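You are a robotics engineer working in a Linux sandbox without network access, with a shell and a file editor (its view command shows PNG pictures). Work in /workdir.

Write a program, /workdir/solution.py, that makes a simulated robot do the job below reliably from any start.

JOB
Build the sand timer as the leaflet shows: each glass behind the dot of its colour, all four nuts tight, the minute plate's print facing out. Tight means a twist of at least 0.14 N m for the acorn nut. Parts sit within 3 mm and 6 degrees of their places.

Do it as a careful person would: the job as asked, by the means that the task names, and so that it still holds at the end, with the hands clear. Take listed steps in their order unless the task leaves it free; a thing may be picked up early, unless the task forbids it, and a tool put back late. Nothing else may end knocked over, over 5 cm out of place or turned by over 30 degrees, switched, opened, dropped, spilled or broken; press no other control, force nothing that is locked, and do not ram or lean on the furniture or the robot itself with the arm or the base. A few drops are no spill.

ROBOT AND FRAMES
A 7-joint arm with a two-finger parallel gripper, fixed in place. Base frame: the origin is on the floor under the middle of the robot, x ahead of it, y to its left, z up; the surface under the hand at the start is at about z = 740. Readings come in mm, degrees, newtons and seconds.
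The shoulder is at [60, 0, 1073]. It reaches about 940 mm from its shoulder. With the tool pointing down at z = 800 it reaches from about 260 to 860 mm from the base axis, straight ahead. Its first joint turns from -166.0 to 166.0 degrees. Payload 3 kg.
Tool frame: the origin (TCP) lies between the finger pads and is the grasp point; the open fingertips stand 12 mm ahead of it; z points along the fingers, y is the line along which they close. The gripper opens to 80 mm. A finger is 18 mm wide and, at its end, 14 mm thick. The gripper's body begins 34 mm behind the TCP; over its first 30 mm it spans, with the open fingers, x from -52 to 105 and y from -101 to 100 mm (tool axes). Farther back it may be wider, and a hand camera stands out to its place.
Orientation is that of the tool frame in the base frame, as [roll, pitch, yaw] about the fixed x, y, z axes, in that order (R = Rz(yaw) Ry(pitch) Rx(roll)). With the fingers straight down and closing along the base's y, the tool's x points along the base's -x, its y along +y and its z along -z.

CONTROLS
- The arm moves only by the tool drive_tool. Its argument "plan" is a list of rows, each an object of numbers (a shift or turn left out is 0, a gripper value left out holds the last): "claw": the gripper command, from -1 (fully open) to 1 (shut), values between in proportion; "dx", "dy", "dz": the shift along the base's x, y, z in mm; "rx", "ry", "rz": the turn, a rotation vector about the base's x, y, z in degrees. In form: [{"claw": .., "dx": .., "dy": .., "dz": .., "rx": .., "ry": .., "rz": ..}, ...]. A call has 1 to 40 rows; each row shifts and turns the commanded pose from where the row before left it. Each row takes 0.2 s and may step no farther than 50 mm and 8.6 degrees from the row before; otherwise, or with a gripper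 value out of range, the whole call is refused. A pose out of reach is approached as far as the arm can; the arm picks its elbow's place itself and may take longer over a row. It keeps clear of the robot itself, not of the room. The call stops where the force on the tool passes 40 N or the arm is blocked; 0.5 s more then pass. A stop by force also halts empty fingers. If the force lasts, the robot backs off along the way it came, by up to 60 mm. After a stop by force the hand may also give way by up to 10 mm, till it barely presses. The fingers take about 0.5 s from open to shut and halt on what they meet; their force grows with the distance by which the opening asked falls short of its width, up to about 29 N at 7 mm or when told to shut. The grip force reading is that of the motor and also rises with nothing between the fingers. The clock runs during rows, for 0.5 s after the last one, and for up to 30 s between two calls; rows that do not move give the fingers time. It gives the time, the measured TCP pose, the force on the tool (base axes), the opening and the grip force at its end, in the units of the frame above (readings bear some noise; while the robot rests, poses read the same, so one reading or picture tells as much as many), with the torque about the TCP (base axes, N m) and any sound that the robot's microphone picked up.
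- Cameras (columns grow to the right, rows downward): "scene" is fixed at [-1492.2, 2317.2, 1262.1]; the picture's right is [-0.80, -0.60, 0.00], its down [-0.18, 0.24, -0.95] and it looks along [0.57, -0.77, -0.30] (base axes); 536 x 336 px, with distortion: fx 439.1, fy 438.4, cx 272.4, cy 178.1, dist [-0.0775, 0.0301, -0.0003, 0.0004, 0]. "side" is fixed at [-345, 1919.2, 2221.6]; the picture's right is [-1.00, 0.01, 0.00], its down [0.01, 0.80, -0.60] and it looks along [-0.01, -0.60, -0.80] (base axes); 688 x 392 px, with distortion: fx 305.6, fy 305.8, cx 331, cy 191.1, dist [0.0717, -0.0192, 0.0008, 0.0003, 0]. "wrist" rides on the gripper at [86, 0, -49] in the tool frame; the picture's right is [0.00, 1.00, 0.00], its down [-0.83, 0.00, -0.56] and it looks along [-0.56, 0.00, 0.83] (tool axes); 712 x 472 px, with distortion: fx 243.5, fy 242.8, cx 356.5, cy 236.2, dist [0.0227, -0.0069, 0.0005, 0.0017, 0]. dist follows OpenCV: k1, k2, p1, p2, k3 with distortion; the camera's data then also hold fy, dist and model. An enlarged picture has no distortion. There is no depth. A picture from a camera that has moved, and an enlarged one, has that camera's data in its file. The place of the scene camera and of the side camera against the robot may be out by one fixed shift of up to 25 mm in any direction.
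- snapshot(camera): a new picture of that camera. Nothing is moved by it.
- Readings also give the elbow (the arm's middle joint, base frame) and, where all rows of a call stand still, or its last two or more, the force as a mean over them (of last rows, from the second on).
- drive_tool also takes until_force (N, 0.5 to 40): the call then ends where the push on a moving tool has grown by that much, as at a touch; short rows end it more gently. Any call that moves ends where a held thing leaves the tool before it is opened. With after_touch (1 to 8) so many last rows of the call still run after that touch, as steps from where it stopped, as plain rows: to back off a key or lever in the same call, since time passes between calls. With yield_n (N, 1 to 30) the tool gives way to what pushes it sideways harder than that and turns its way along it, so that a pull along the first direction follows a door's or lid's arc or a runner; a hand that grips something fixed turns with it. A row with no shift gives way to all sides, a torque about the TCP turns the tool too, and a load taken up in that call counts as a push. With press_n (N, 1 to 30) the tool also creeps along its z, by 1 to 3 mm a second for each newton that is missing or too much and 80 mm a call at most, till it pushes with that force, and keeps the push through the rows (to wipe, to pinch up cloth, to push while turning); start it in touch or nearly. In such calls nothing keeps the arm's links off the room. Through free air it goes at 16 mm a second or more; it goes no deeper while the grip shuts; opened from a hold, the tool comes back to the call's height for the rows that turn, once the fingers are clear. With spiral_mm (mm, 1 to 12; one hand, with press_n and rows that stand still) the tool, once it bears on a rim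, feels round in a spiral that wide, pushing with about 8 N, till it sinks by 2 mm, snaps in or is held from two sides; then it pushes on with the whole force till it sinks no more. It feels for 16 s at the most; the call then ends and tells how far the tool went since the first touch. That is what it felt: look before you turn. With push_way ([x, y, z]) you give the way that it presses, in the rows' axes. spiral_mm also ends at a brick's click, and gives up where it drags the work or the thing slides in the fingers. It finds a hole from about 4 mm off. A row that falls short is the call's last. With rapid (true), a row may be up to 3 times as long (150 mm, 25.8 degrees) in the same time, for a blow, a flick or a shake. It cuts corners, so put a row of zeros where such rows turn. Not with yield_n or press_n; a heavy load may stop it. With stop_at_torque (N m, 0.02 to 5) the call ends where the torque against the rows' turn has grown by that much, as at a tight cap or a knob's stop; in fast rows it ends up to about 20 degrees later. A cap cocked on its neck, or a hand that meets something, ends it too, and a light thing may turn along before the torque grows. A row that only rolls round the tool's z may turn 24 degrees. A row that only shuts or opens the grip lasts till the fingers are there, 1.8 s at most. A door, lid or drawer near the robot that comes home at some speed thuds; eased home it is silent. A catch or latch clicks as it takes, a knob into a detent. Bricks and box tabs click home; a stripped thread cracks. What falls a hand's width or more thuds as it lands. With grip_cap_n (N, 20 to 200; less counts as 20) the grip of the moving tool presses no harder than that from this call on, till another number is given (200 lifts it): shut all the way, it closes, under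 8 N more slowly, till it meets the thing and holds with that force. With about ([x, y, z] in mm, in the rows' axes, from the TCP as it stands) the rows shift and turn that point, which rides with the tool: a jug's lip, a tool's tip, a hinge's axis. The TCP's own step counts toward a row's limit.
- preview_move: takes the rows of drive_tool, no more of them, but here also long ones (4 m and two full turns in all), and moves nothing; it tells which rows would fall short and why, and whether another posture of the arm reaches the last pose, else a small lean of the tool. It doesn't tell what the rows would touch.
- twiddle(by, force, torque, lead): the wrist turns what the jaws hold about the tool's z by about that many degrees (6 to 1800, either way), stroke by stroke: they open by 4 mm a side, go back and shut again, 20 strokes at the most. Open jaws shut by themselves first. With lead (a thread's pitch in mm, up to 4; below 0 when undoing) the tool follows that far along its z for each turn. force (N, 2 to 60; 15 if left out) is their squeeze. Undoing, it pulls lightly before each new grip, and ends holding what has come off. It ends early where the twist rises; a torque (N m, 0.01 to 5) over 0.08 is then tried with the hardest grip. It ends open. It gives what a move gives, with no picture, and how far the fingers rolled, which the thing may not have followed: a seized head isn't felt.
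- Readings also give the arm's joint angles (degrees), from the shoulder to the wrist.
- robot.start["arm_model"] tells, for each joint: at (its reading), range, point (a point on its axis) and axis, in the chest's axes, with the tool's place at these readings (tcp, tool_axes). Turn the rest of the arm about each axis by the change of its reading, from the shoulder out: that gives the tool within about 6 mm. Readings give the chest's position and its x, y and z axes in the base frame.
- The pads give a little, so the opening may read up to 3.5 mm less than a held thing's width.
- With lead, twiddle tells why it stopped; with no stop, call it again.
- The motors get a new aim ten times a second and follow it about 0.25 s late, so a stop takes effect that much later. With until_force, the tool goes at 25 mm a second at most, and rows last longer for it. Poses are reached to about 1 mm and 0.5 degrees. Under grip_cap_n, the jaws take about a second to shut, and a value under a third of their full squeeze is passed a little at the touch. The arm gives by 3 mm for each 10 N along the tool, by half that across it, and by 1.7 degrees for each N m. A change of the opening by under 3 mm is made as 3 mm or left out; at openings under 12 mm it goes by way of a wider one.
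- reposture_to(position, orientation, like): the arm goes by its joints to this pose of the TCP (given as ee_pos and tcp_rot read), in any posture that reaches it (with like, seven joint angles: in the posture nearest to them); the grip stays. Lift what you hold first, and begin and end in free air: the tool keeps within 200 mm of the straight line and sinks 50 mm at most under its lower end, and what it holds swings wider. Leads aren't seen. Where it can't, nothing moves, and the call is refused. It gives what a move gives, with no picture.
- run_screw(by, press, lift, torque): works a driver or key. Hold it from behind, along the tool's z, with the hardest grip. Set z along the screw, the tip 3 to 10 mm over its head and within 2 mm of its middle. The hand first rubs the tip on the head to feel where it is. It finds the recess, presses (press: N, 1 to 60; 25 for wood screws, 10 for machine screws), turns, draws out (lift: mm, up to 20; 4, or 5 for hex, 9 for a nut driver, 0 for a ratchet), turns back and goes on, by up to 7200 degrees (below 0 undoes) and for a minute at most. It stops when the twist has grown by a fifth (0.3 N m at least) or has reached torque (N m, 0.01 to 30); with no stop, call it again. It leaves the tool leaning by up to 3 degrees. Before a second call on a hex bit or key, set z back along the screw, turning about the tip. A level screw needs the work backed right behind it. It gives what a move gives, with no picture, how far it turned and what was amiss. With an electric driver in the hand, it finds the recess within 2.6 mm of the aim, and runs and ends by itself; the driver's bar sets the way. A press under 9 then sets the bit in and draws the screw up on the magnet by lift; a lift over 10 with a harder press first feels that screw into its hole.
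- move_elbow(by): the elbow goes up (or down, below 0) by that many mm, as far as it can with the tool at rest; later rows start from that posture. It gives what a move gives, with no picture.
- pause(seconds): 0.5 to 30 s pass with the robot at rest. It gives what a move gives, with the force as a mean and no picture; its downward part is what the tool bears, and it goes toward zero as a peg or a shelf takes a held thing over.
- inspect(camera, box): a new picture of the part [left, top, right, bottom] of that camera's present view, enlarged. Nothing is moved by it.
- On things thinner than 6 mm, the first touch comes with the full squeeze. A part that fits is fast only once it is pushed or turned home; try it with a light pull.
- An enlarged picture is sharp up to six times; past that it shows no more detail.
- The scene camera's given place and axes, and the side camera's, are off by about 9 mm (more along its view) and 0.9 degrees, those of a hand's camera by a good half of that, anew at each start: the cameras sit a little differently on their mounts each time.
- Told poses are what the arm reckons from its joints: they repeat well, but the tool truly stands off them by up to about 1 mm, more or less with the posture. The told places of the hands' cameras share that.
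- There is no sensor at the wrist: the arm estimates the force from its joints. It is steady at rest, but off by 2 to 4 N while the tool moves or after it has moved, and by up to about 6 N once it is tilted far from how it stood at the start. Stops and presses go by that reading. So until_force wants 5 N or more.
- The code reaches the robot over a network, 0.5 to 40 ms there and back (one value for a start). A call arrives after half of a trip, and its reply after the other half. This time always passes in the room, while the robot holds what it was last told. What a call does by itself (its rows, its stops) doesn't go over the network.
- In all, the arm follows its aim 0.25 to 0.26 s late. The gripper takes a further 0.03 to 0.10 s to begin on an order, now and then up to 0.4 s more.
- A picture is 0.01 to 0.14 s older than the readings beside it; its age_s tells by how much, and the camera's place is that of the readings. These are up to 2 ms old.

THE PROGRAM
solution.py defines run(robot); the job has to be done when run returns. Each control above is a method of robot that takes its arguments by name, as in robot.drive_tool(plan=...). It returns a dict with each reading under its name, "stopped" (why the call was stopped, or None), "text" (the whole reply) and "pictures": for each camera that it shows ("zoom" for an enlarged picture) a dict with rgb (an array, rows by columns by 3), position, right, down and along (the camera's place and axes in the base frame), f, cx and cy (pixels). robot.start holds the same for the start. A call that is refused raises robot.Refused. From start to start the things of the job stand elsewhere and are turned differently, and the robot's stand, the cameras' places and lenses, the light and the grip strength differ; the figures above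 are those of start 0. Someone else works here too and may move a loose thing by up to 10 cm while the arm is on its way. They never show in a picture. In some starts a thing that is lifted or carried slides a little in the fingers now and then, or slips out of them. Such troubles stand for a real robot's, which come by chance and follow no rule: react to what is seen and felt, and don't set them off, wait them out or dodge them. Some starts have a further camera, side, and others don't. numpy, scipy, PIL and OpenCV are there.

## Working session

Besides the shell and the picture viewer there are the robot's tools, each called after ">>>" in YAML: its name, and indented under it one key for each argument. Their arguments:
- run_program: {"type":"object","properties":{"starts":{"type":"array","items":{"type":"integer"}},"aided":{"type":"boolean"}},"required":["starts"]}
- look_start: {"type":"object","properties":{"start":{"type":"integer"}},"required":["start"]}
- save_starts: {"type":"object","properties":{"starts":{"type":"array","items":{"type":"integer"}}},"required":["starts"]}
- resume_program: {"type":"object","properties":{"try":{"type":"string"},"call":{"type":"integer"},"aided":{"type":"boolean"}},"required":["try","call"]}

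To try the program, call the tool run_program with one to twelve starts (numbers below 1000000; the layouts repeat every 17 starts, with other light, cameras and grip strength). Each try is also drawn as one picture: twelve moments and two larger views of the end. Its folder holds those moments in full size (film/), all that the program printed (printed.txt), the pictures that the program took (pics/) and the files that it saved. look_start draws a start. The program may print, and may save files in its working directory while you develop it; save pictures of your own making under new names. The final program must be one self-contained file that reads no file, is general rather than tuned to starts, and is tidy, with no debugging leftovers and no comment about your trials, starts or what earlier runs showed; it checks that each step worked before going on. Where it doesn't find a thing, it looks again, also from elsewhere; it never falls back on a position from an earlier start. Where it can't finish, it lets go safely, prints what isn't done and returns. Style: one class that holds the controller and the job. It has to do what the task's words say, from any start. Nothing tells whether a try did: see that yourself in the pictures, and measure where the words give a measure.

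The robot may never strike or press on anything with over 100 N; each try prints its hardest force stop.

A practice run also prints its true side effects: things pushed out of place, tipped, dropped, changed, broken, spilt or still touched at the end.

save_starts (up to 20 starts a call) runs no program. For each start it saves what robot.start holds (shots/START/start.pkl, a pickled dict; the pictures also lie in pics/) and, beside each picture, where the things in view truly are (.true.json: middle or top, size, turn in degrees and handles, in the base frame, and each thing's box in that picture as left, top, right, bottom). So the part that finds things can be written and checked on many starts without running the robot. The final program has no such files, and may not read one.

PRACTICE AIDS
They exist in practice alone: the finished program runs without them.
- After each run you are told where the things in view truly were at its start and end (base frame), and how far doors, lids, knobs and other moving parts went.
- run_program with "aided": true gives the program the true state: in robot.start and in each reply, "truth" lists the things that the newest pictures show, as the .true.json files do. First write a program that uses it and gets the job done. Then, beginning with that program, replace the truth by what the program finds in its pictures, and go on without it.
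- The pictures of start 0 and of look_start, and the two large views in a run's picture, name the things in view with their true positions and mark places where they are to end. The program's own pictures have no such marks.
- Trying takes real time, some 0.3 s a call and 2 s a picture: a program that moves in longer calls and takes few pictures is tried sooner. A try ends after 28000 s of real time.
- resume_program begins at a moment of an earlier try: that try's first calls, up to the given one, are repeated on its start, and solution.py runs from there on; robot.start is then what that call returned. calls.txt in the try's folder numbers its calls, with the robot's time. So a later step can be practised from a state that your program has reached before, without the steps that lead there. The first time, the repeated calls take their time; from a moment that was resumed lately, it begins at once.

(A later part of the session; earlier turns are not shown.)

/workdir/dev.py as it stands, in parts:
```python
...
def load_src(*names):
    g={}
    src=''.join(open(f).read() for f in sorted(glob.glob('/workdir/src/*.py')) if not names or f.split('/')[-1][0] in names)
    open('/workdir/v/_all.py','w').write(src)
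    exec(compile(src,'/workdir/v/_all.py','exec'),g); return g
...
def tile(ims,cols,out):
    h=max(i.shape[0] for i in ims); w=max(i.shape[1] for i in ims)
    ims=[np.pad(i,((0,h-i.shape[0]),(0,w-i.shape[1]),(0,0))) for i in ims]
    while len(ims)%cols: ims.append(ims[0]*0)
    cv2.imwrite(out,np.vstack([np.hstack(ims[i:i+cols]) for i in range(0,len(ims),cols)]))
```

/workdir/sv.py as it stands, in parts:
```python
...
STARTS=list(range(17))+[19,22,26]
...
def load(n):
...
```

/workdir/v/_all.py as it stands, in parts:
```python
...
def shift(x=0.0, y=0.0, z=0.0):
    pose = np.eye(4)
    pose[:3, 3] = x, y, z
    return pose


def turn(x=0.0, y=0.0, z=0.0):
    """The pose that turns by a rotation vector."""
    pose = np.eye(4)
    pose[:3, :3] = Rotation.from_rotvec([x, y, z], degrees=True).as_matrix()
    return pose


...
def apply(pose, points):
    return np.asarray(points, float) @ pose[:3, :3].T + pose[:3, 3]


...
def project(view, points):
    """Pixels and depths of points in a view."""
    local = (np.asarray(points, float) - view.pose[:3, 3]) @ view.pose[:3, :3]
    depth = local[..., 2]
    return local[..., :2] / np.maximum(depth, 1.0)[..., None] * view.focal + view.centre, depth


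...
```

View /workdir/v/s2.png

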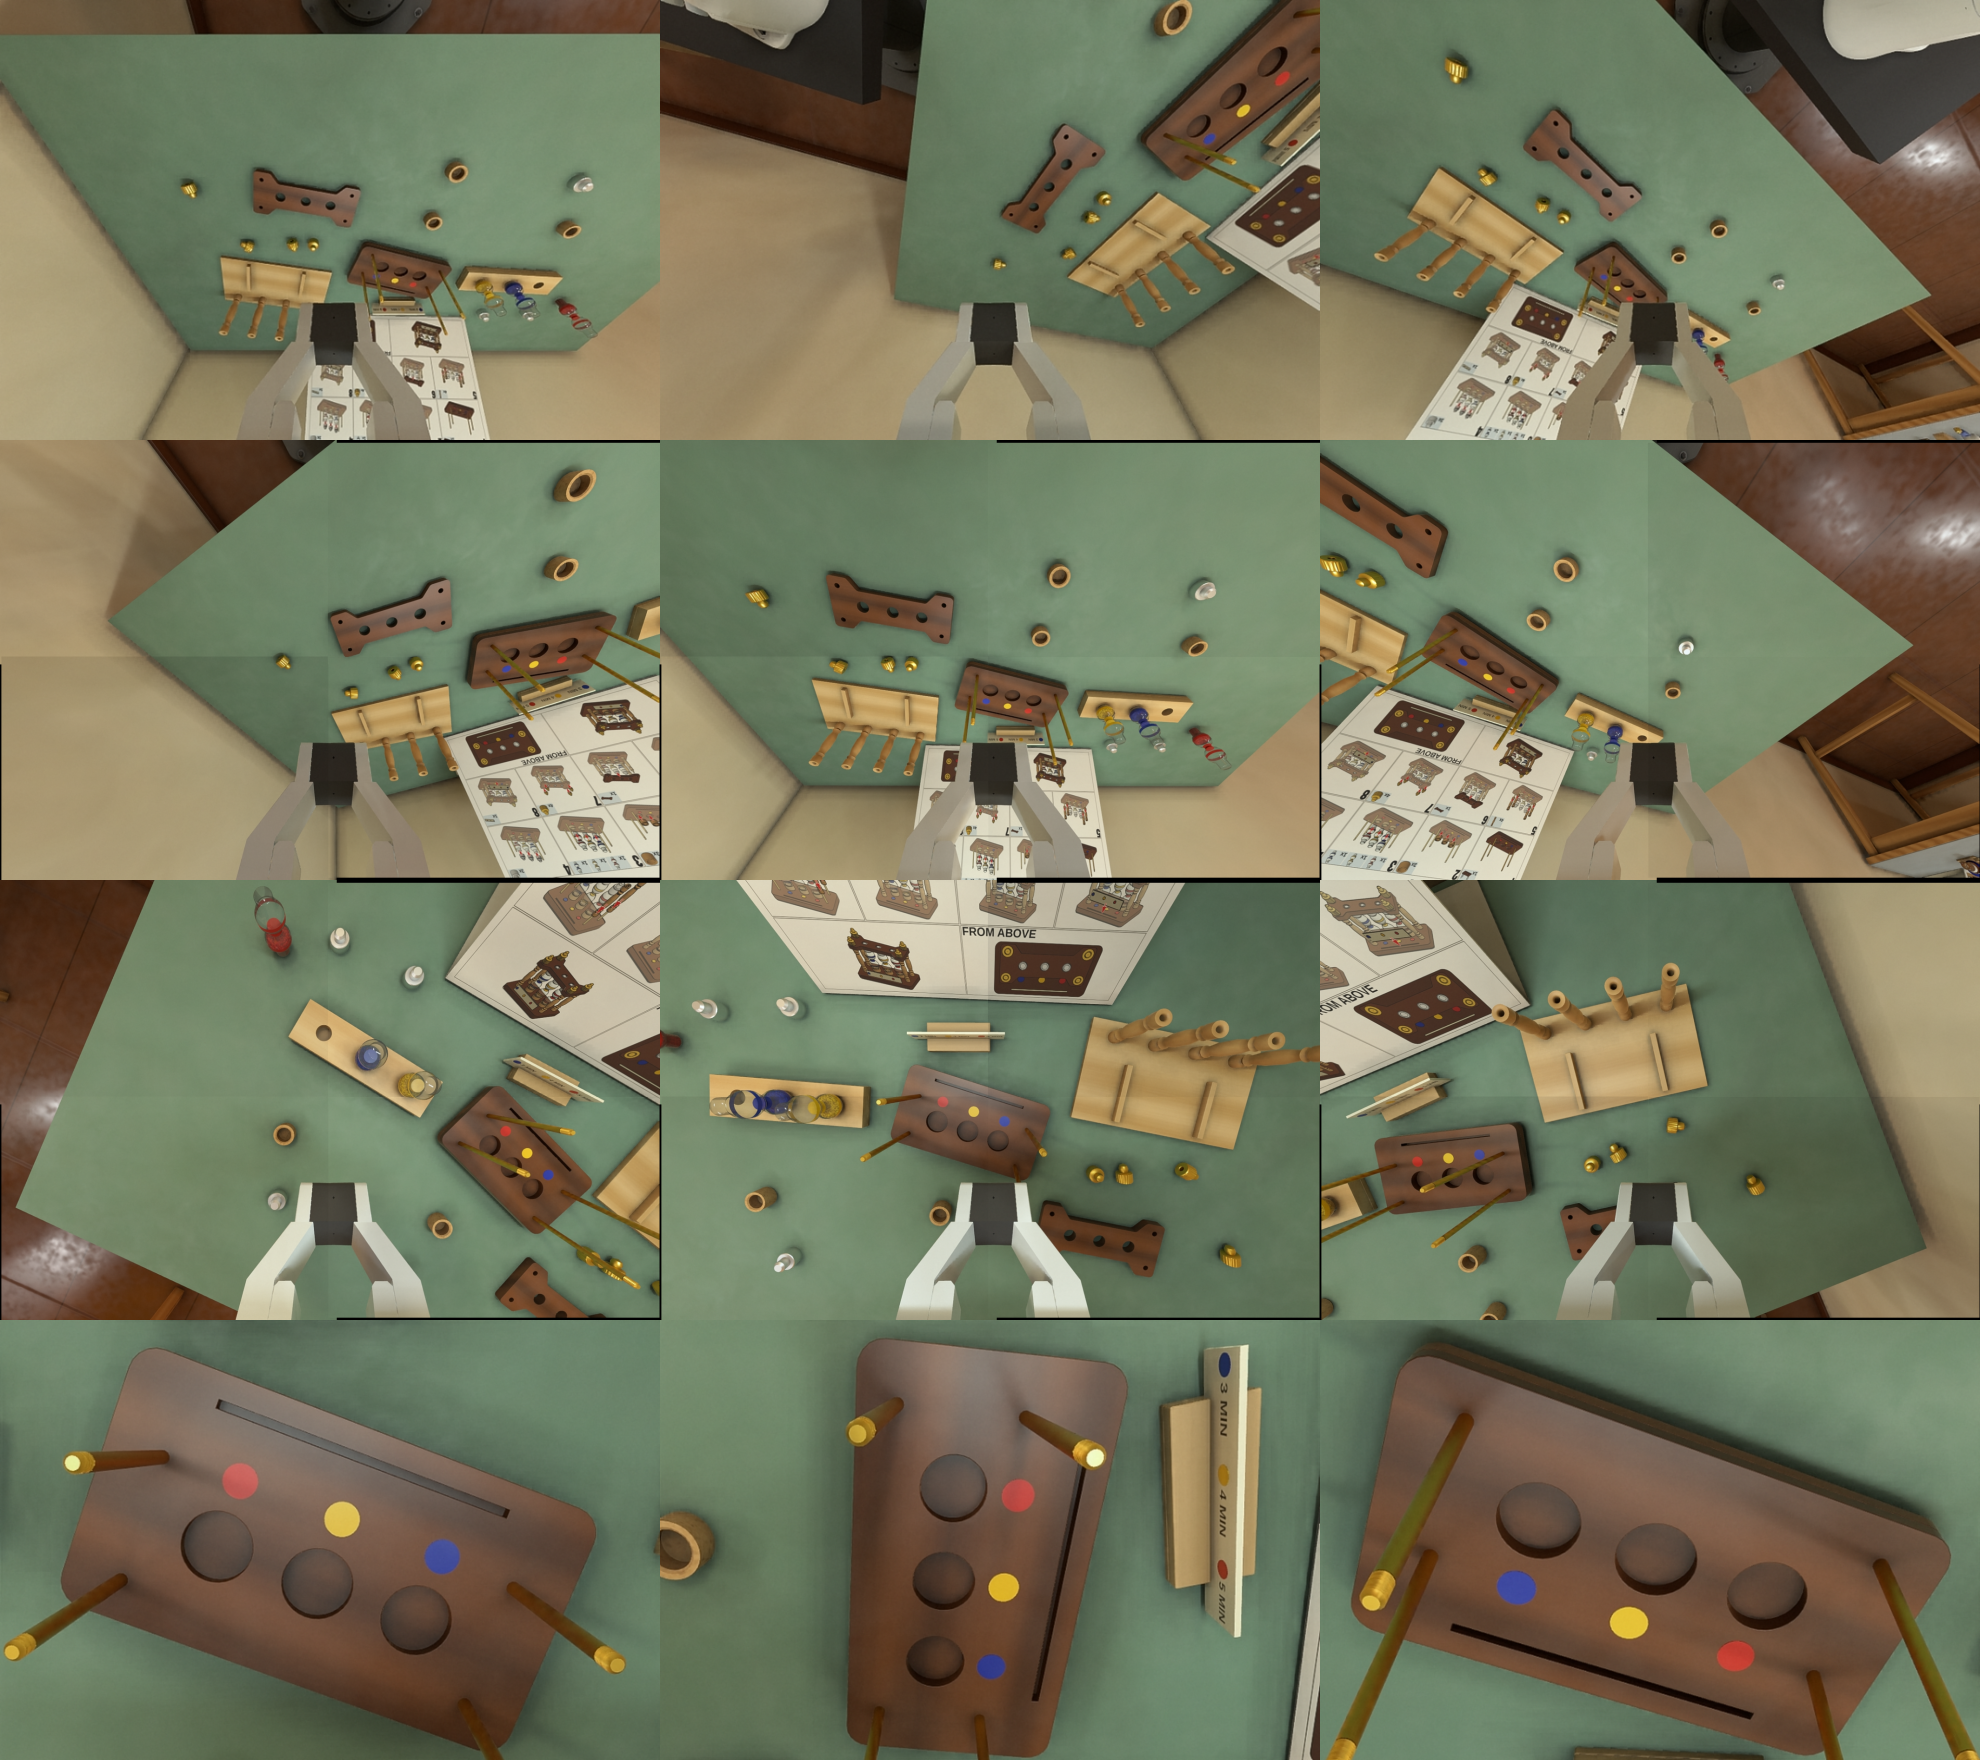

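```bash
cd /workdir; cat > t1.py <<'E'
from sv import *
import sys
ims=[]
for n in STARTS:
    d,views,th=load(n)
    im=cv2.resize(views[7].rgb[...,::-1],(495,330),interpolation=cv2.INTER_AREA); cv2.putText(im,str(n),(5,20),0,.7,(0,0,255),2); ims.append(im)
tile(ims,4,'v/all7.png')
E
python t1.py
```

```text
(no output)
```

View /workdir/v/all7.png

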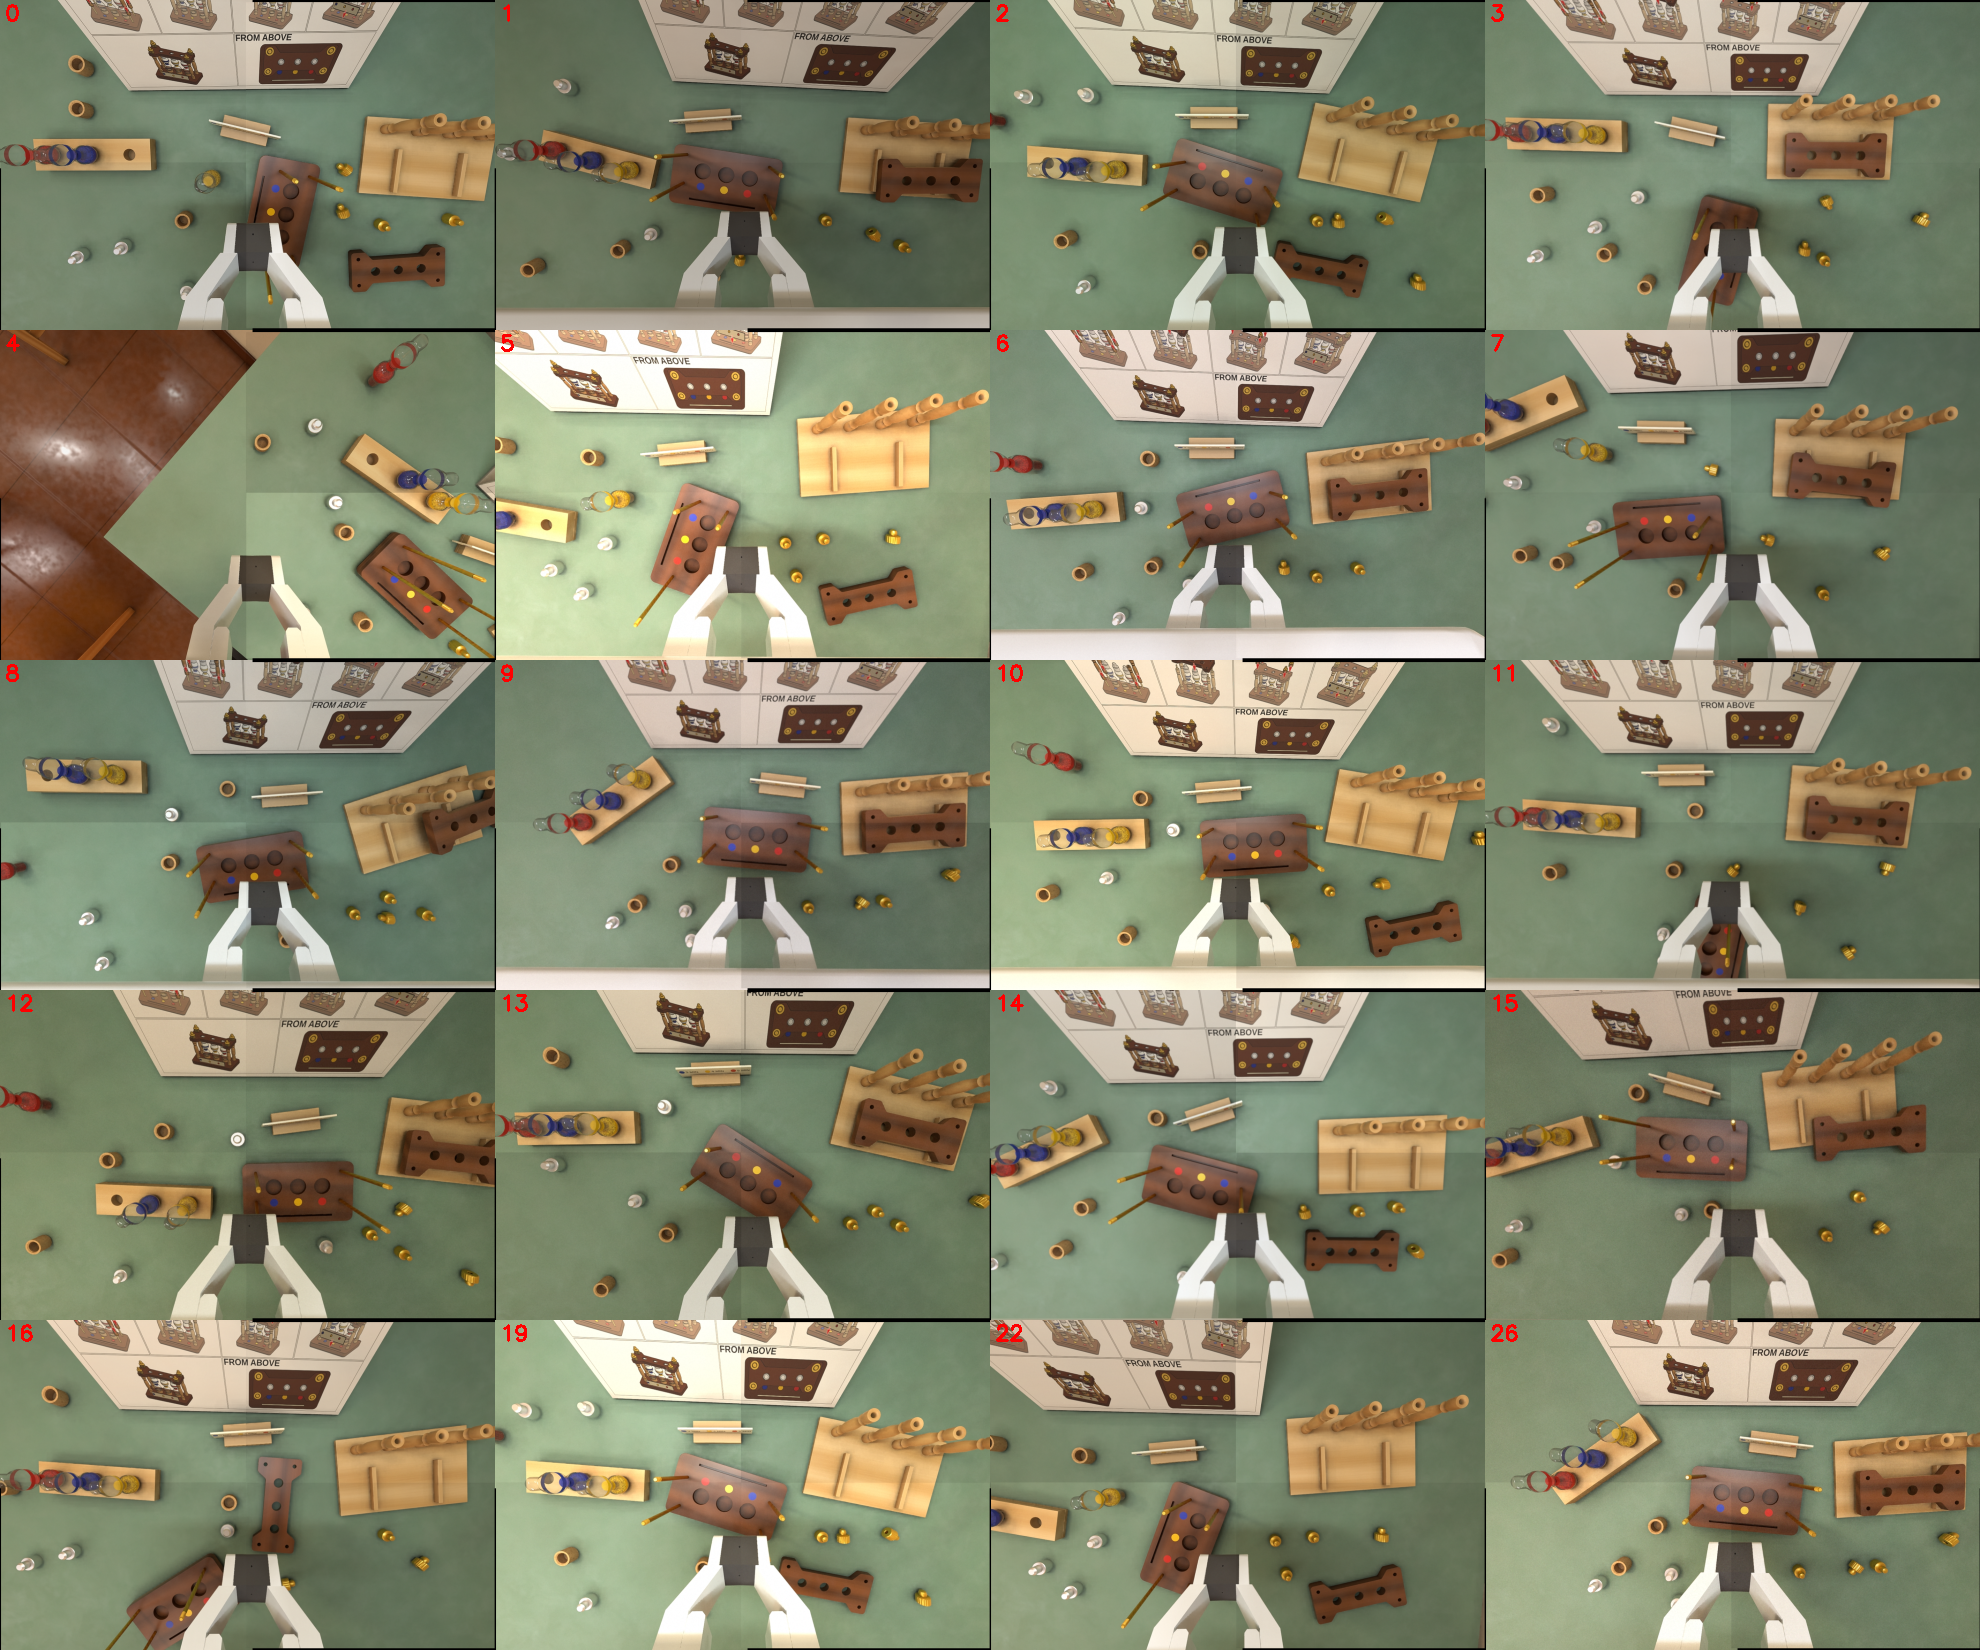

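```bash
cd /workdir; cat exp_common.py; sed -n 1,200p m3.py; cat > t2.py <<'E'
from sv import *
for n in (0,4,5,8,12,14):
    d,views,th=load(n)
    for v in views[3:9:2]:
        a,b,c,e=[p['rgb'].astype(float) for p in v.pics]
        print(n,np.round(np.log(a[:,-14:].mean((0,1))/b[:,:14].mean((0,1))),3),np.round(np.log(a[-14:].mean((0,1))/c[:14].mean((0,1))),3),np.round(np.log(b[-14:].mean((0,1))/e[:14].mean((0,1))),3))
E
python t2.py
```

```text
import pickle,time
W=shift(589.52,-66.96,740)@turn(z=169.15)
class B:
    def __init__(s,robot):
        s.r=robot; s.last=robot.start; s.aim=s.T; s.shots=[]
        s.start=pickle.load(open('/workdir/shots/0/start.pkl','rb')) if 'arm_model' not in robot.start else robot.start
        s.arm=read_arm(s.start)
    @property
    def T(s):
        T=shift(*s.last['ee_pos']); T[:3,:3]=Rotation.from_euler('xyz',s.last['tcp_rot'],degrees=True).as_matrix(); return T
    def show(s,tag=''):
        l=s.last; print(tag,'t',l['time'],'inW',np.round(apply(inverse(W),l['ee_pos']),1),'err',np.round(difference(s.aim,s.T),1),'F',l['ft_force'],'M',l['moment'],'gap',l['finger_gap'],l['grasp_force'],(l['stopped'] or '')[:40],[x for x in l['text'].split('\n') if x.split(':')[0] not in ('time','ee_pos','tcp_rot','ft_force','moment','finger_gap','grasp_force','joint angles','elbow','chest position','chest axes','mean force') and not x.startswith(('joints allow','stopped in','stops so'))])
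    def go(s,T,gap=None,step=45,still=0,tag=None,**kw):
        d=difference(s.aim,T)
        n=int(max(1,np.ceil(np.linalg.norm(d[:3])/step),np.ceil(np.linalg.norm(d[3:])/8)))
        row=dict(zip(['dx','dy','dz','rx','ry','rz'],[float(v) for v in d/n]))
        if gap is not None: row['claw']=1-gap/40
        s.last=s.r.drive_tool(plan=[row]*n+[{'dx':0}]*still,**kw)
        s.aim=T
        if tag or s.last['stopped']: s.show(tag or 'STOP')
        if s.last['stopped']: s.aim=s.T
    def fly(s,T):
        q,ok=postures(s.arm,[T]); assert ok[0],q
        s.last=s.r.reposture_to(position=T[:3,3].tolist(),orientation=Rotation.from_matrix(T[:3,:3]).as_euler('xyz',degrees=True).tolist(),like=q[0].tolist()); s.aim=T
        if s.last['stopped']: s.show('FLY')
    def grip(s,gap,tag='grip',**kw):
        s.last=s.r.drive_tool(plan=[{'claw':1-gap/40}],**kw); tag and s.show(tag)
    def zoom(s,P,h,name,asp=1.5):
        c=s.T@shift(86,0,-49); c[:3,:3]=c[:3,:3]@np.array([[0,1,0],[-.827,0,-.562],[-.562,0,.827]]).T
        u,v=project(SimpleNamespace(pose=c,focal=243.5,centre=np.array([356.5,236.2])),np.array(P,float))[0]; H,W=472,712
        u=np.clip(u,asp*h,W-asp*h); v=np.clip(v,h,H-h)
        r=s.r.inspect(camera='wrist',box=[int(u-asp*h),int(v-h),int(u+asp*h),int(v+h)])
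        s.shots.append(dict(name=name,pic=r['pictures']['zoom'],T=s.T,gap=s.last['finger_gap'])); pickle.dump(s.shots,open('shots.pkl','wb'))
    def pick(s,G,gap,name,up=70,lift=None,**kw):
        hi=shift(z=max(940-G[2,3],up))@G
        s.fly(hi); s.go(shift(z=30)@G,gap=gap); s.go(G,step=15,still=1,tag='at'); s.grip(0,**kw); s.zoom(G[:3,3]-[0,0,10],70,name+'_grip'); s.go(shift(z=25)@G,step=12); s.go(hi if lift is None else shift(z=lift)@G,still=1,tag='lifted'); s.zoom(s.T[:3,3]-[0,0,10],70,name+'_held')
    def trial(s,G,offs,above,tag,press=2,force=6):
        for o in offs:
            H=nudge(G,np.r_[W[:3,:3]@o,0,0,0])
            s.go(shift(z=above)@H,still=1); e=difference(s.T,s.aim)
            s.go(shift(z=-press)@H,step=1.5,until_force=force,tag='%s %s pre-err %s'%(tag,o,np.round(e,1)))
            s.go(shift(z=above)@H,step=10)
def tilted(x,y,z,yaw,tilt):
    # tilt>0: box low (hand leans to the box side); yaw = heading of tool x
    return shift(x,y,z)@turn(z=yaw+180)@DOWN@turn(y=tilt)
def put(b,P,gap,name,above=25,hi=130,press=4,out=70,force=6):
    b.fly(shift(z=hi)@P); b.go(shift(z=above)@P,still=1); b.go(shift(z=above-8)@P,step=3,still=1,tag=name+' over')
    b.go(shift(z=-press)@P,step=1.5,until_force=force,tag=name+' down')
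    if gap: b.grip(gap); b.go(shift(z=out)@P); b.zoom(P[:3,3]-[0,0,15],80,name+'_in')
from dev import *
g=load_src(); globals().update({k:v for k,v in g.items() if k[0]!='_'})
S=pickle.load(open('runs/006_start0/shots.pkl','rb'))['shots']
x=pickle.load(open('v/cal0.pkl','rb')); M0=shift(*x[:3])@turn(*np.degrees(x[3:6]))
V=[mkview(s['pic'],M0) for s in S if s['name']=='base']
names='sp doty dotr pr slx sly slw front back rodx rody rodr'.split()
p0=np.array([46,-30,7.6,15.75,65.75,-57,2,-70,46,80,28,3])
def model(p):
    sp,doty,dotr,pr,slx,sly,slw,front,back,rodx,rody,rodr=p; H=22
    def edges(eye):
        E=[]
        for k in (-1,0,1): E+=[circle_edge(k*sp,doty,H,dotr,7.6*2*np.pi/30.5*dotr/7.6),circle_edge(k*sp,0,H,pr,pr*2*np.pi/50.5)]
        for s in (-1,1):
            E+=[line_edge([-63,sly+s*slw,H],[63,sly+s*slw,H]),line_edge([s*slx,sly-1,H],[s*slx,sly+1,H],.9),line_edge([s*105,-58,H],[s*105,34,H])]
            for t in (-1,1):
                c=np.array([s*rodx,t*rody,0]); n=unit(np.cross(eye-c,[0,0,1.]))*rodr
                for u in (-1,1): E.append(line_edge(c+u*n+[0,0,25],c+u*n+[0,0,125]))
        E+=[line_edge([-93,front,H],[93,front,H]),line_edge([-93,back,H],[93,back,H])]
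        return np.vstack(E)
    return edges
W=shift(589.5,-66.8,740)@turn(z=169.1); M=M0; p=p0
for v in V: v.W=refine([v],model(p),W,np.eye(6)*3,(3,2,1.5,1,.6,.5))
for it in range(4):
    obs=[]
    for v in V:
        rows=model(p)(apply(inverse(v.W),v.pose[:3,3])); P,px,n=snap(v,model(p),v.W,.7)
        idx=cKDTree(apply(v.W,rows[:,:3])).query(P)[1]; obs.append((v,idx,px,n))
    def res(z,split=False):
        M=shift(*z[:3])@turn(*z[3:6]); W=shift(*z[6:9])@turn(z=z[9]); out=[]
        for i,(v,idx,px,n) in enumerate(obs):
            v2=SimpleNamespace(**vars(v)); v2.pose=nudge(v.told@M,z[22+6*i:28+6*i])
            rows=model(z[10:22])(apply(inverse(W),v2.pose[:3,3]))
            out.append(((project(v2,apply(W,rows[idx,:3]))[0]-px)*n).sum(1))
        return np.concatenate(out+[z[22:]/np.tile([.2,.2,.2,.04,.04,.04],len(V))*3])
    if it==0: z=np.r_[x[:3],np.degrees(x[3:6]),589.5,-66.8,740,169.1,p,np.zeros(6*len(V))]
    r=least_squares(res,z,loss='soft_l1',f_scale=.5,max_nfev=12); z=r.x; p=z[10:22]
    M=shift(*z[:3])@turn(*z[3:6]); W=shift(*z[6:9])@turn(z=z[9])
    for i,v in enumerate(V): v.pose=nudge(v.told@M,z[22+6*i:28+6*i]); v.W=W
    print(np.round(z[:10],2),dict(zip(names,np.round(p,2).tolist())),np.median(abs(r.fun)))
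print(np.round(z[22:].reshape(-1,6),2))
pickle.dump((M,W),open('v/cal1.pkl','wb'))
0 [-0.476 -0.245 -0.207] [ 0.145 -0.073 -0.134] [0.463 0.302 0.316]
0 [-0.265 -0.11  -0.195] [0.163 0.552 0.56 ] [0.418 0.369 0.511]
0 [0.292 0.151 0.228] [ 0.065  0.016 -0.12 ] [-0.235  0.027  0.178]
4 [-0.135  0.025  0.081] [-0.23  -0.306 -0.428] [0.485 0.394 0.5  ]
4 [-0.546 -0.856 -0.949] [0.169 0.55  0.54 ] [0.389 0.614 0.621]
4 [0.064 0.533 0.585] [ 0.018 -0.193 -0.214] [-0.326 -0.757 -0.932]
5 [-0.401 -0.238 -0.204] [ 0.176 -0.002 -0.059] [0.246 0.062 0.091]
5 [-0.101  0.12   0.181] [0.323 0.579 0.5  ] [0.194 0.079 0.121]
5 [-0.068 -0.1   -0.034] [ 0.152  0.057 -0.025] [0.414 0.284 0.339]
8 [-0.415 -0.119 -0.063] [0.199 0.057 0.024] [0.256 0.112 0.218]
8 [-0.224  0.009 -0.087] [0.168 0.522 0.496] [ 0.098 -0.029  0.014]
8 [-0.058 -0.097 -0.011] [-0.33  -0.087 -0.185] [0.579 0.625 0.818]
12 [-0.541 -0.242 -0.184] [-0.105 -0.219 -0.27 ] [0.589 0.502 0.574]
12 [-0.393 -0.191 -0.286] [0.248 0.541 0.444] [0.489 0.475 0.618]
12 [ 0.083 -0.023  0.055] [-0.221 -0.042 -0.134] [0.413 0.546 0.631]
14 [-0.56  -0.316 -0.286] [ 0.043 -0.142 -0.204] [0.354 0.227 0.256]
14 [-0.082  0.095  0.056] [0.264 0.566 0.553] [0.289 0.211 0.324]
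14 [-0.152 -0.232 -0.229] [-0.294 -0.339 -0.343] [-0.006  0.114  0.249]
```

```bash
cd /workdir; cat exp9.py | head -80; echo ------; cat exp10.py | head -70; echo -----; cat exp11.py | head -60
```

```text
def run(robot):
    b=B(robot)
    b.pick(shift(470,-298,753.5)@turn(z=94)@DOWN,70,'top')
    b.zoom(b.T[:3,3],236,'top_wide')
    P=W@shift(0,0,118+13.5)@turn(z=180)@DOWN
    b.fly(shift(z=80)@P); b.go(shift(z=25)@P,still=1); b.zoom(b.T[:3,3],236,'top_over')
    put(b,P,70,'top',above=32,hi=80,force=8)
    b.pick(shift(562.6,-261.2,754)@turn(z=0)@DOWN,40,'nut')
    P=W@shift(80,28,130+14)@turn(z=180)@DOWN
    b.fly(shift(z=70)@P); b.go(shift(z=12)@P,still=1); b.zoom(b.T[:3,3]-[0,0,10],60,'nut_over')
    b.trial(P,[(2.5,0,0),(0,1.5,0),(0,1,0),(0,0,0)],12,'nut',press=0,force=5)
    b.go(P,step=1,until_force=5,tag='on')
    b.zoom(b.T[:3,3]-[0,0,10],60,'nut_on')
    for k in range(4):
        b.last=b.r.twiddle(by=720 if k<1 else 1800,force=15,torque=0.2,lead=1.0); b.aim=b.T; b.show('twiddle'); print(b.last['tcp_rot'],b.last['joint angles']); b.zoom(b.T[:3,3]-[0,0,10],60,'nut_tw')
    b.go(shift(z=60)@b.T); b.zoom(W[:3,3]+[0,0,100],120,'done')
------
def run(robot):
    b=B(robot)
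    def nut():
        r=b.r.inspect(camera='wrist',box=[200,40,512,248])
        return [t for t in r.get('truth',[]) if 'nut' in t['name'] and t['centre'][2]>800]
    b.pick(shift(562.6,-261.2,754)@turn(z=0)@DOWN,40,'nut')
    P=W@shift(80,-28,130+14)@turn(z=180)@DOWN
    b.fly(shift(z=70)@P); b.go(shift(z=12)@P,still=1)
    b.go(P,step=1,until_force=5,tag='on'); print(nut())
    b.go(shift(z=2)@b.T,step=1,still=2,tag='pull')
    b.go(P,step=1,until_force=5,tag='on')
    for k in range(4):
        b.last=b.r.twiddle(by=1800,force=15,torque=0.06,lead=1.0); b.aim=b.T; b.show('twiddle'); print(b.last['tcp_rot'],b.last['joint angles'],nut())
        if b.last['stopped']: break
    b.zoom(b.T[:3,3]-[0,0,10],60,'nut_tw')
    j=b.last['joint angles'][6]
    b.go(b.T@turn(z=-j-100),still=1); print(b.last['joint angles'])
    b.grip(0); T=b.T
    for k in range(1,45):
        b.go(T@turn(z=4*k),still=2); n=nut()
        print(4*k,round(-difference(T,b.T)[5],1),b.last['moment'],b.last['ft_force'],n and n[0]['yaw'],[x for x in b.last['text'].split('\n') if 'sound' in x or 'crack' in x])
        if k==12: b.grip(34); b.grip(0)
    b.grip(34); b.go(shift(z=60)@b.T); b.zoom(W[:3,3]+[0,0,100],120,'done')
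-----
def run(robot):
    b=B(robot)
    def nut():
        f=lambda r:[(t['yaw'],t['centre'][2]) for t in r.get('truth',[]) if 'nut' in t['name'] and t['centre'][2]>800]
        n=f(b.r.snapshot(camera='wrist'))
        if n: return n
        T=b.T; b.go(shift(z=40)@T,still=1); n=f(b.r.snapshot(camera='wrist')); b.go(T,step=20,still=1); return n,'up'
    print(nut(),b.last['joint angles'][6])
    for k in range(8):
        T=b.T; b.aim=T; m0=b.r.pause(seconds=0.5)['moment']; b.grip(0,tag='')
        b.last=b.r.drive_tool(plan=[{'rz':-5}]*5+[{'dx':0}]*3); m=b.last['moment']; b.aim=turn(z=0)@nudge(T,[0,0,0,0,0,-25]); e=difference(b.aim,b.T)[5]
        b.last=b.r.drive_tool(plan=[{'claw':.15}]); print('turn',k,m0[2],m[2],b.last['moment'][2],round(e,2),nut())
    for tq in (0.14,0.2,0.2,0.3,0.3,0.5,1.0):
        b.last=b.r.twiddle(by=360,force=15,torque=tq,lead=1.0); b.aim=b.T; b.show('twiddle %s'%tq); print(nut())
```

```bash
cd /workdir; cat > t2.py <<'E'
from sv import *
for n in (0,4,5,8,12,14):
    d,views,th=load(n)
    for v in views[3:9:2]:
        a,c,b,e=[p['rgb'].astype(float) for p in v.pics]
        print(n,np.round(np.log(a[:,-14:].mean((0,1))/b[:,:14].mean((0,1))),3),np.round(np.log(a[-14:].mean((0,1))/c[:14].mean((0,1))),3),np.round(np.log(b[-14:].mean((0,1))/e[:14].mean((0,1))),3))
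print([p['rgb'].shape for p in v.pics],[(p['f'],p['cx'],p['cy']) for p in v.pics]); print(v.pics[0].keys())
E
python t2.py; cat exp8.py | head -40
```

```text
0 [0.106 0.106 0.111] [0.047 0.05  0.052] [-0.068 -0.063 -0.062]
0 [-0.068 -0.066 -0.068] [-0.014 -0.012 -0.011] [-0.022 -0.023 -0.022]
0 [-0.056 -0.059 -0.062] [0.106 0.108 0.103] [-0.008 -0.016 -0.027]
4 [-0.014 -0.025 -0.032] [-0.038 -0.043 -0.048] [0.052 0.05  0.051]
4 [-0.129 -0.128 -0.13 ] [0.017 0.022 0.024] [0.099 0.105 0.108]
4 [0.075 0.077 0.081] [-0.003 -0.    -0.001] [-0.173 -0.176 -0.185]
5 [0.064 0.067 0.07 ] [0.047 0.099 0.105] [0.014 0.016 0.013]
5 [0.059 0.059 0.059] [-0.02  -0.027 -0.032] [0.047 0.046 0.048]
5 [0.071 0.085 0.101] [-0.041 -0.049 -0.054] [-0.008  0.009  0.018]
8 [0.129 0.122 0.119] [0.136 0.136 0.14 ] [-0.045 -0.039 -0.042]
8 [0.012 0.013 0.013] [0.017 0.028 0.032] [-0.1   -0.101 -0.102]
8 [-0.011 -0.013 -0.011] [-0.131 -0.127 -0.129] [-0.062 -0.061 -0.067]
12 [-0.1   -0.099 -0.102] [-0.053 -0.053 -0.054] [0.131 0.132 0.146]
12 [0.036 0.033 0.04 ] [-0.096 -0.096 -0.102] [-0.078 -0.08  -0.083]
12 [0.045 0.043 0.043] [-0.054 -0.055 -0.057] [-0.04  -0.042 -0.047]
14 [-0.045 -0.041 -0.041] [-0.042 -0.042 -0.043] [-0.043 -0.03  -0.023]
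14 [-0.023 -0.024 -0.025] [0.099 0.106 0.117] [0.026 0.025 0.026]
14 [-0.106 -0.111 -0.134] [-0.079 -0.084 -0.088] [0.105 0.105 0.103]
[(475, 712, 3), (475, 712, 3), (475, 712, 3), (475, 712, 3)] [(478.3, 704.8, 467.1), (479.8, 705.0, 8.9), (484.1, 11.8, 467.0), (486.3, 11.1, 8.6)]
dict_keys(['position', 'right', 'down', 'along', 'f', 'cx', 'cy', 'age_s', 'rgb'])
def tilted(x,y,z,yaw,tilt):
    # tilt>0: box low (hand leans to the box side); yaw = heading of tool x
    return shift(x,y,z)@turn(z=yaw+180)@DOWN@turn(y=tilt)
def put(b,P,gap,name,above=25,hi=130,press=4,out=70,force=6):
    b.fly(shift(z=hi)@P); b.go(shift(z=above)@P,still=1); b.go(shift(z=above-8)@P,step=3,still=1,tag=name+' over')
    b.go(shift(z=-press)@P,step=1.5,until_force=force,tag=name+' down')
    if gap: b.grip(gap); b.go(shift(z=out)@P); b.zoom(P[:3,3]-[0,0,15],80,name+'_in')
def e1(b):
    b.pick(shift(575.1,134.3,763)@turn(z=100)@DOWN,50,'seat')
    put(b,W@shift(0,0,14+23)@turn(z=180)@DOWN,45,'seat',hi=170,out=150)
    b.pick(shift(660.6,73.5,740+94)@DOWN,40,'glass',lift=150)
    put(b,W@shift(0,0,19+94)@turn(z=180)@DOWN,40,'glass',above=28)
    b.pick(shift(518.4,261.4,755)@DOWN,45,'cap')
    put(b,W@shift(0,0,102+15)@turn(z=180)@DOWN,45,'cap',hi=90)
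    for (x,y),(u,v) in zip([(752.3,-256.7),(748.1,-316.5),(743.9,-376.4),(739.7,-436.2)],RODS):
        b.pick(shift(x,y,748+94)@turn(z=-4)@DOWN,34,'spindle',lift=150)
        P=W@shift(u,v,22+94)@turn(z=180)@DOWN
        b.fly(shift(z=140)@P); b.go(shift(z=120)@P,still=1); b.go(shift(z=100)@P,step=1.5,until_force=6,tag='enter'); b.go(shift(z=8)@P,step=5,until_force=8,tag='slide'); b.go(shift(z=-4)@P,step=1.5,until_force=6,tag='final'); b.grip(34); b.go(shift(z=90)@P)
    b.pick(shift(470,-298,753.5)@turn(z=94)@DOWN,70,'top')
    b.zoom(b.T[:3,3],236,'top_wide')
    P=W@shift(0,0,118+13.5)@turn(z=180)@DOWN
    put(b,P,70,'top',above=32,hi=80,force=8)
    b.pick(shift(562.6,-261.2,754)@turn(z=0)@DOWN,40,'nut')
    P=W@shift(80,28,130+14)@turn(z=180)@DOWN
    put(b,P,0,'nut',above=22,hi=70,press=0)
    b.zoom(b.T[:3,3]-[0,0,10],60,'nut_on')
    for k in range(5):
        b.last=b.r.twiddle(by=720 if k<1 else 1800,force=15,torque=0.2,lead=1.0); b.aim=b.T; b.show('twiddle'); print(b.last['tcp_rot'],b.last['joint angles']); b.zoom(b.T[:3,3]-[0,0,10],60,'nut_tw')
    b.go(shift(z=60)@b.T); b.zoom(W[:3,3]+[0,0,100],120,'done')
def e2(b):
    a=23.6; c=np.array([582.3,-184.9])+7*np.array([np.cos(np.radians(a)),np.sin(np.radians(a))])
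    G=tilted(*c,753.5,a+180,0)
    b.pick(G,40,'lying')
    P=tilted(378,-210,753.5,270,0)
    put(b,P,40,'lay',hi=120,press=0,above=20)
    G=tilted(378,-210+5,756,270,50)
    b.fly(shift(z=120)@G); b.go(shift(z=25)@G); b.go(G,step=4,until_force=8,tag='at'); b.zoom(G[:3,3],60,'tilt_at'); b.grip(0); b.zoom(G[:3,3],60,'tilt_grip'); b.go(shift(z=100)@G,still=1); b.zoom(b.T[:3,3],60,'tilt_held')
    P=tilted(378,-190,756,270,-25)
    b.go(shift(z=100)@P,still=1,tag='turned'); b.zoom(b.T[:3,3],60,'turned')
    b.go(shift(z=15)@P); b.go(shift(z=-4)@P,step=1.5,until_force=6,tag='down'); b.zoom(b.T[:3,3],60,'down'); b.grip(40); b.zoom(b.T[:3,3],60,'released'); b.go(shift(z=60)@P,still=1); b.zoom([378,-190,750],60,'after')
```

```bash
cd /workdir; cat > t2.py <<'E'
from sv import *
def tint(rgb):
    L=np.log(cv2.GaussianBlur(rgb.astype(np.float32),(0,0),1)+6); return np.dstack([L[...,0]-L[...,1],L[...,2]-L[...,1]])
ims=[]
for n,k in ((0,7),(5,4),(8,7),(12,3),(14,6),(15,7)):
    d,views,th=load(n)
    t0=tint(views[0].rgb); m=(t0[...,0]<0)&(t0[...,1]<0); ref=np.median(t0[m],0); print(n,ref,m.mean())
    t=tint(views[k].rgb)-ref
    for im in (views[k].rgb[...,::-1],cv2.applyColorMap(np.clip((t[...,0]+.2)*255/1.0,0,255).astype(np.uint8),cv2.COLORMAP_TURBO),cv2.applyColorMap(np.clip((t[...,1]+.7)*255/1.2,0,255).astype(np.uint8),cv2.COLORMAP_TURBO)):
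        ims.append(cv2.resize(im,(540,360),interpolation=cv2.INTER_AREA))
tile(ims[:15],3,'v/a.png')
E
python t2.py
```

```text
0 [-0.13841963 -0.19512081] 0.5402808988764045
5 [-0.08398438 -0.24296045] 0.6024659964518037
8 [-0.17246723 -0.17871189] 0.5765730337078652
12 [-0.11648273 -0.276515  ] 0.649488468361916
14 [-0.13559175 -0.18040347] 0.5974807806031934
15 [-0.09824562 -0.23146749] 0.4820875221762271
```

View /workdir/v/a.png

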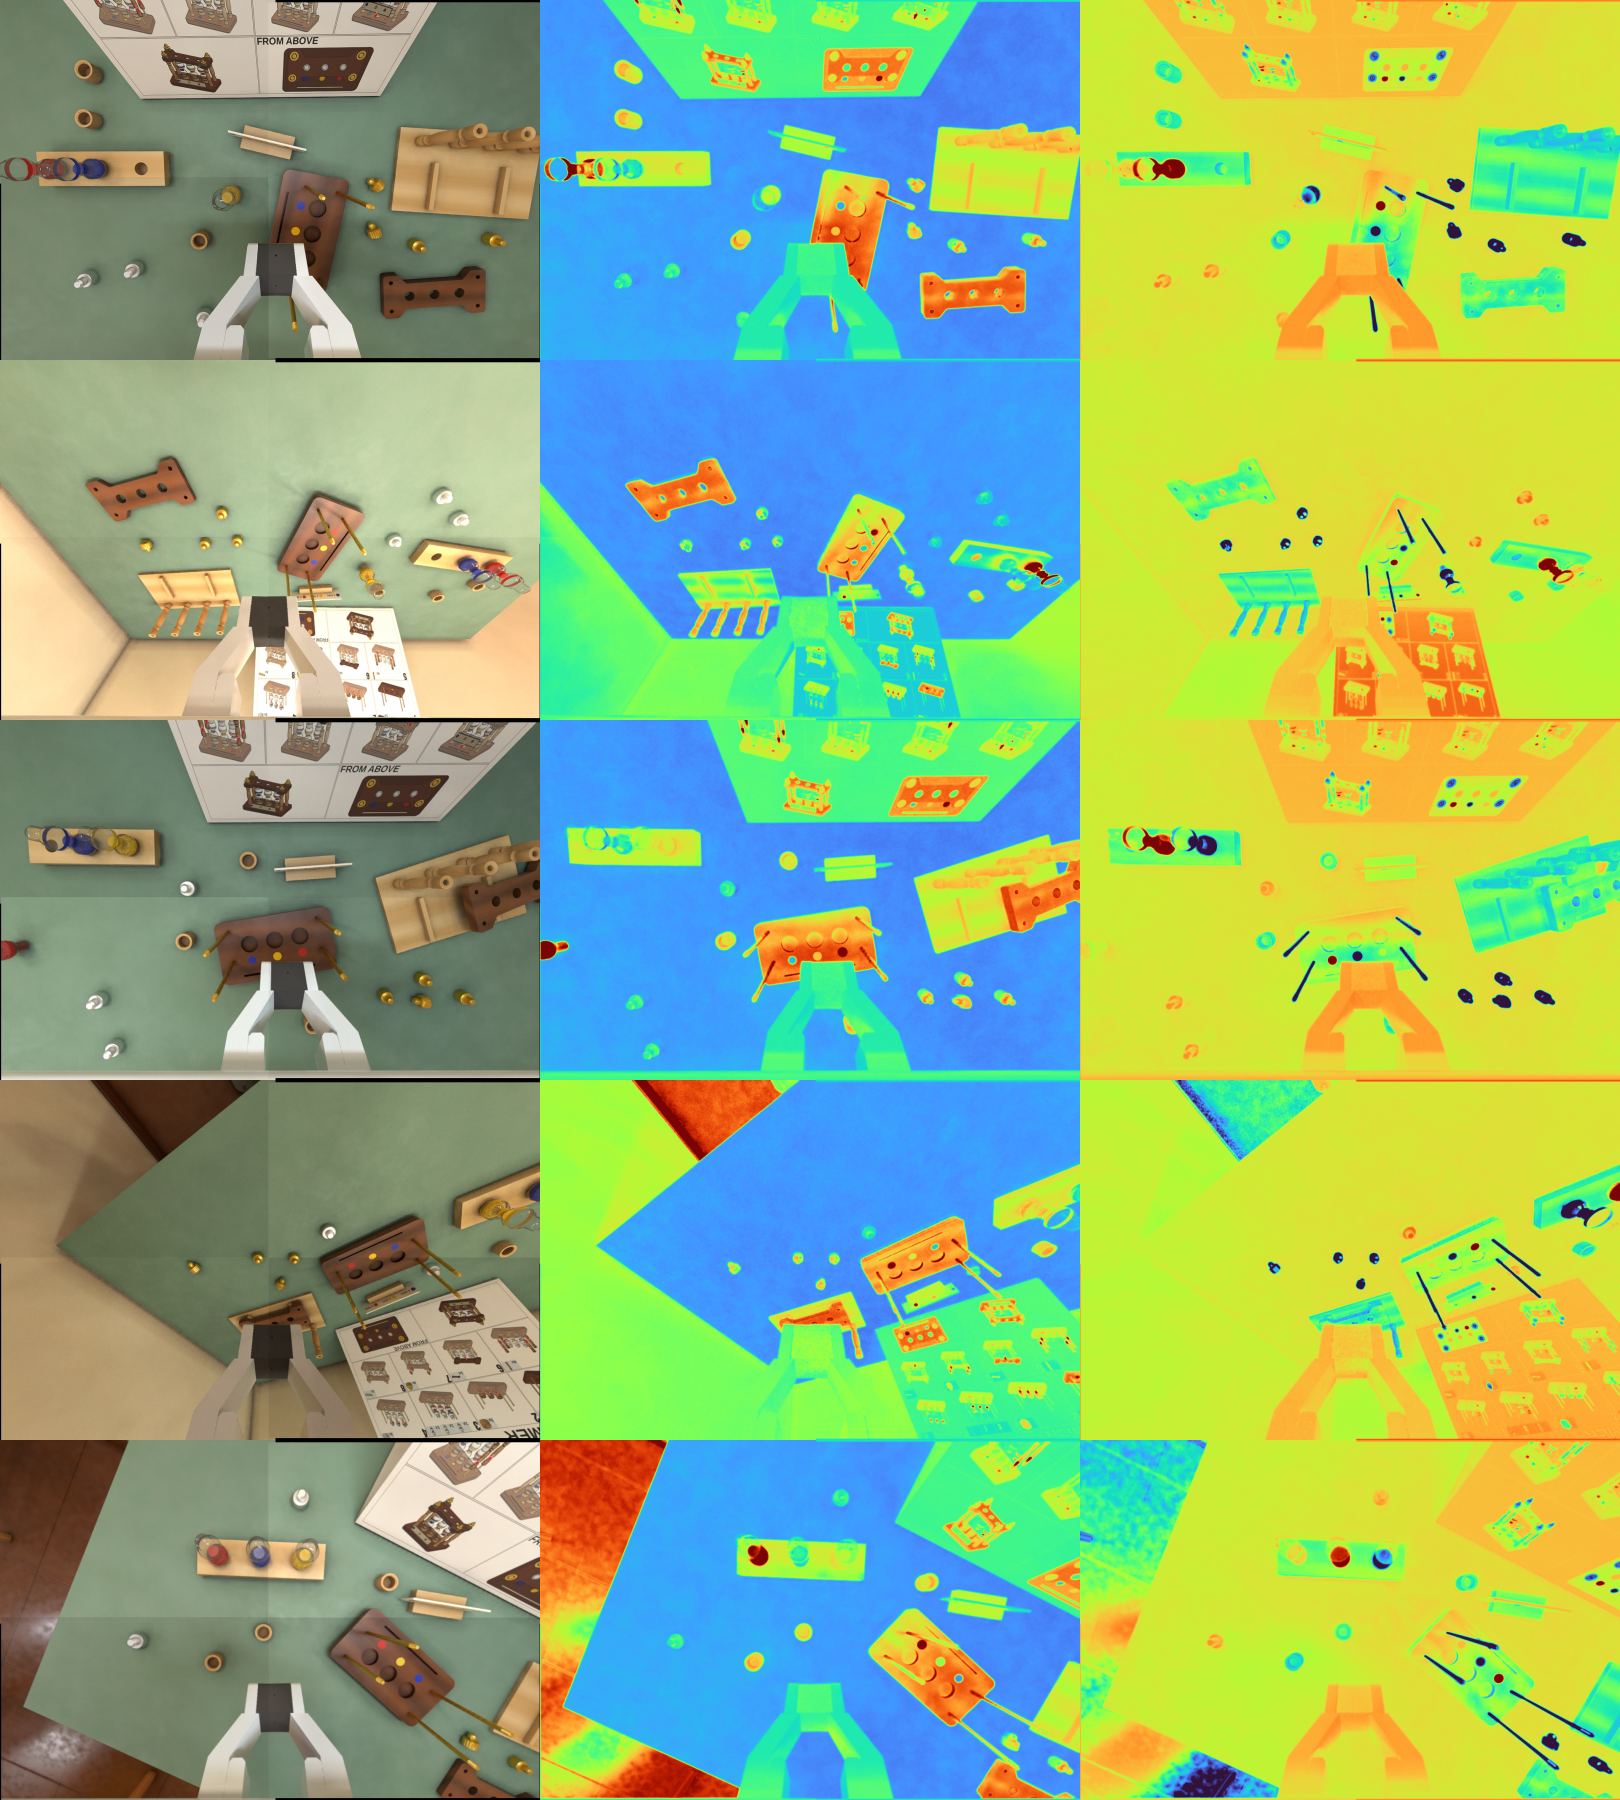

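```bash
cd /workdir; cat > t3.py <<'E'
from sv import *
g=load_src(); globals().update({k:v for k,v in g.items() if k[0]!='_'})
d,views,th=load(2)
ims=[views[5].rgb[...,::-1].copy(),views[4].rgb[...,::-1].copy(),views[7].rgb[...,::-1].copy(),cv2.resize(views[2].rgb[...,::-1].copy(),None,fx=2,fy=2)]
L=shift(932,35,873)@turn(z=-92)
for v,im,s in zip((views[5],views[4],views[7],views[2]),ims,(1,1,1,2)):
    P=apply(L@turn(x=-30),[[-200,0,-153],[200,0,-153],[200,0,153],[-200,0,153]])
    cv2.polylines(im,[np.int32(project(v,P)[0]*s)],True,(255,0,255),1)
tile([cv2.resize(i,(990,660),interpolation=cv2.INTER_AREA) for i in ims],2,'v/a.png')
E
python t3.py; python - <<'E'
import pickle,glob,json
for f in glob.glob('/workdir/shots/*/*.true.json')+glob.glob('/workdir/shots/*/pics/*.true.json'):
    j=json.load(open(f)); j=j if isinstance(j,list) else j.get('things',[])
    for t in j:
        if t['name'] in ('timer leaflet','slotted block') or 'rack' in t['name']: print(f,t)
E
```

```text
(no output)
```

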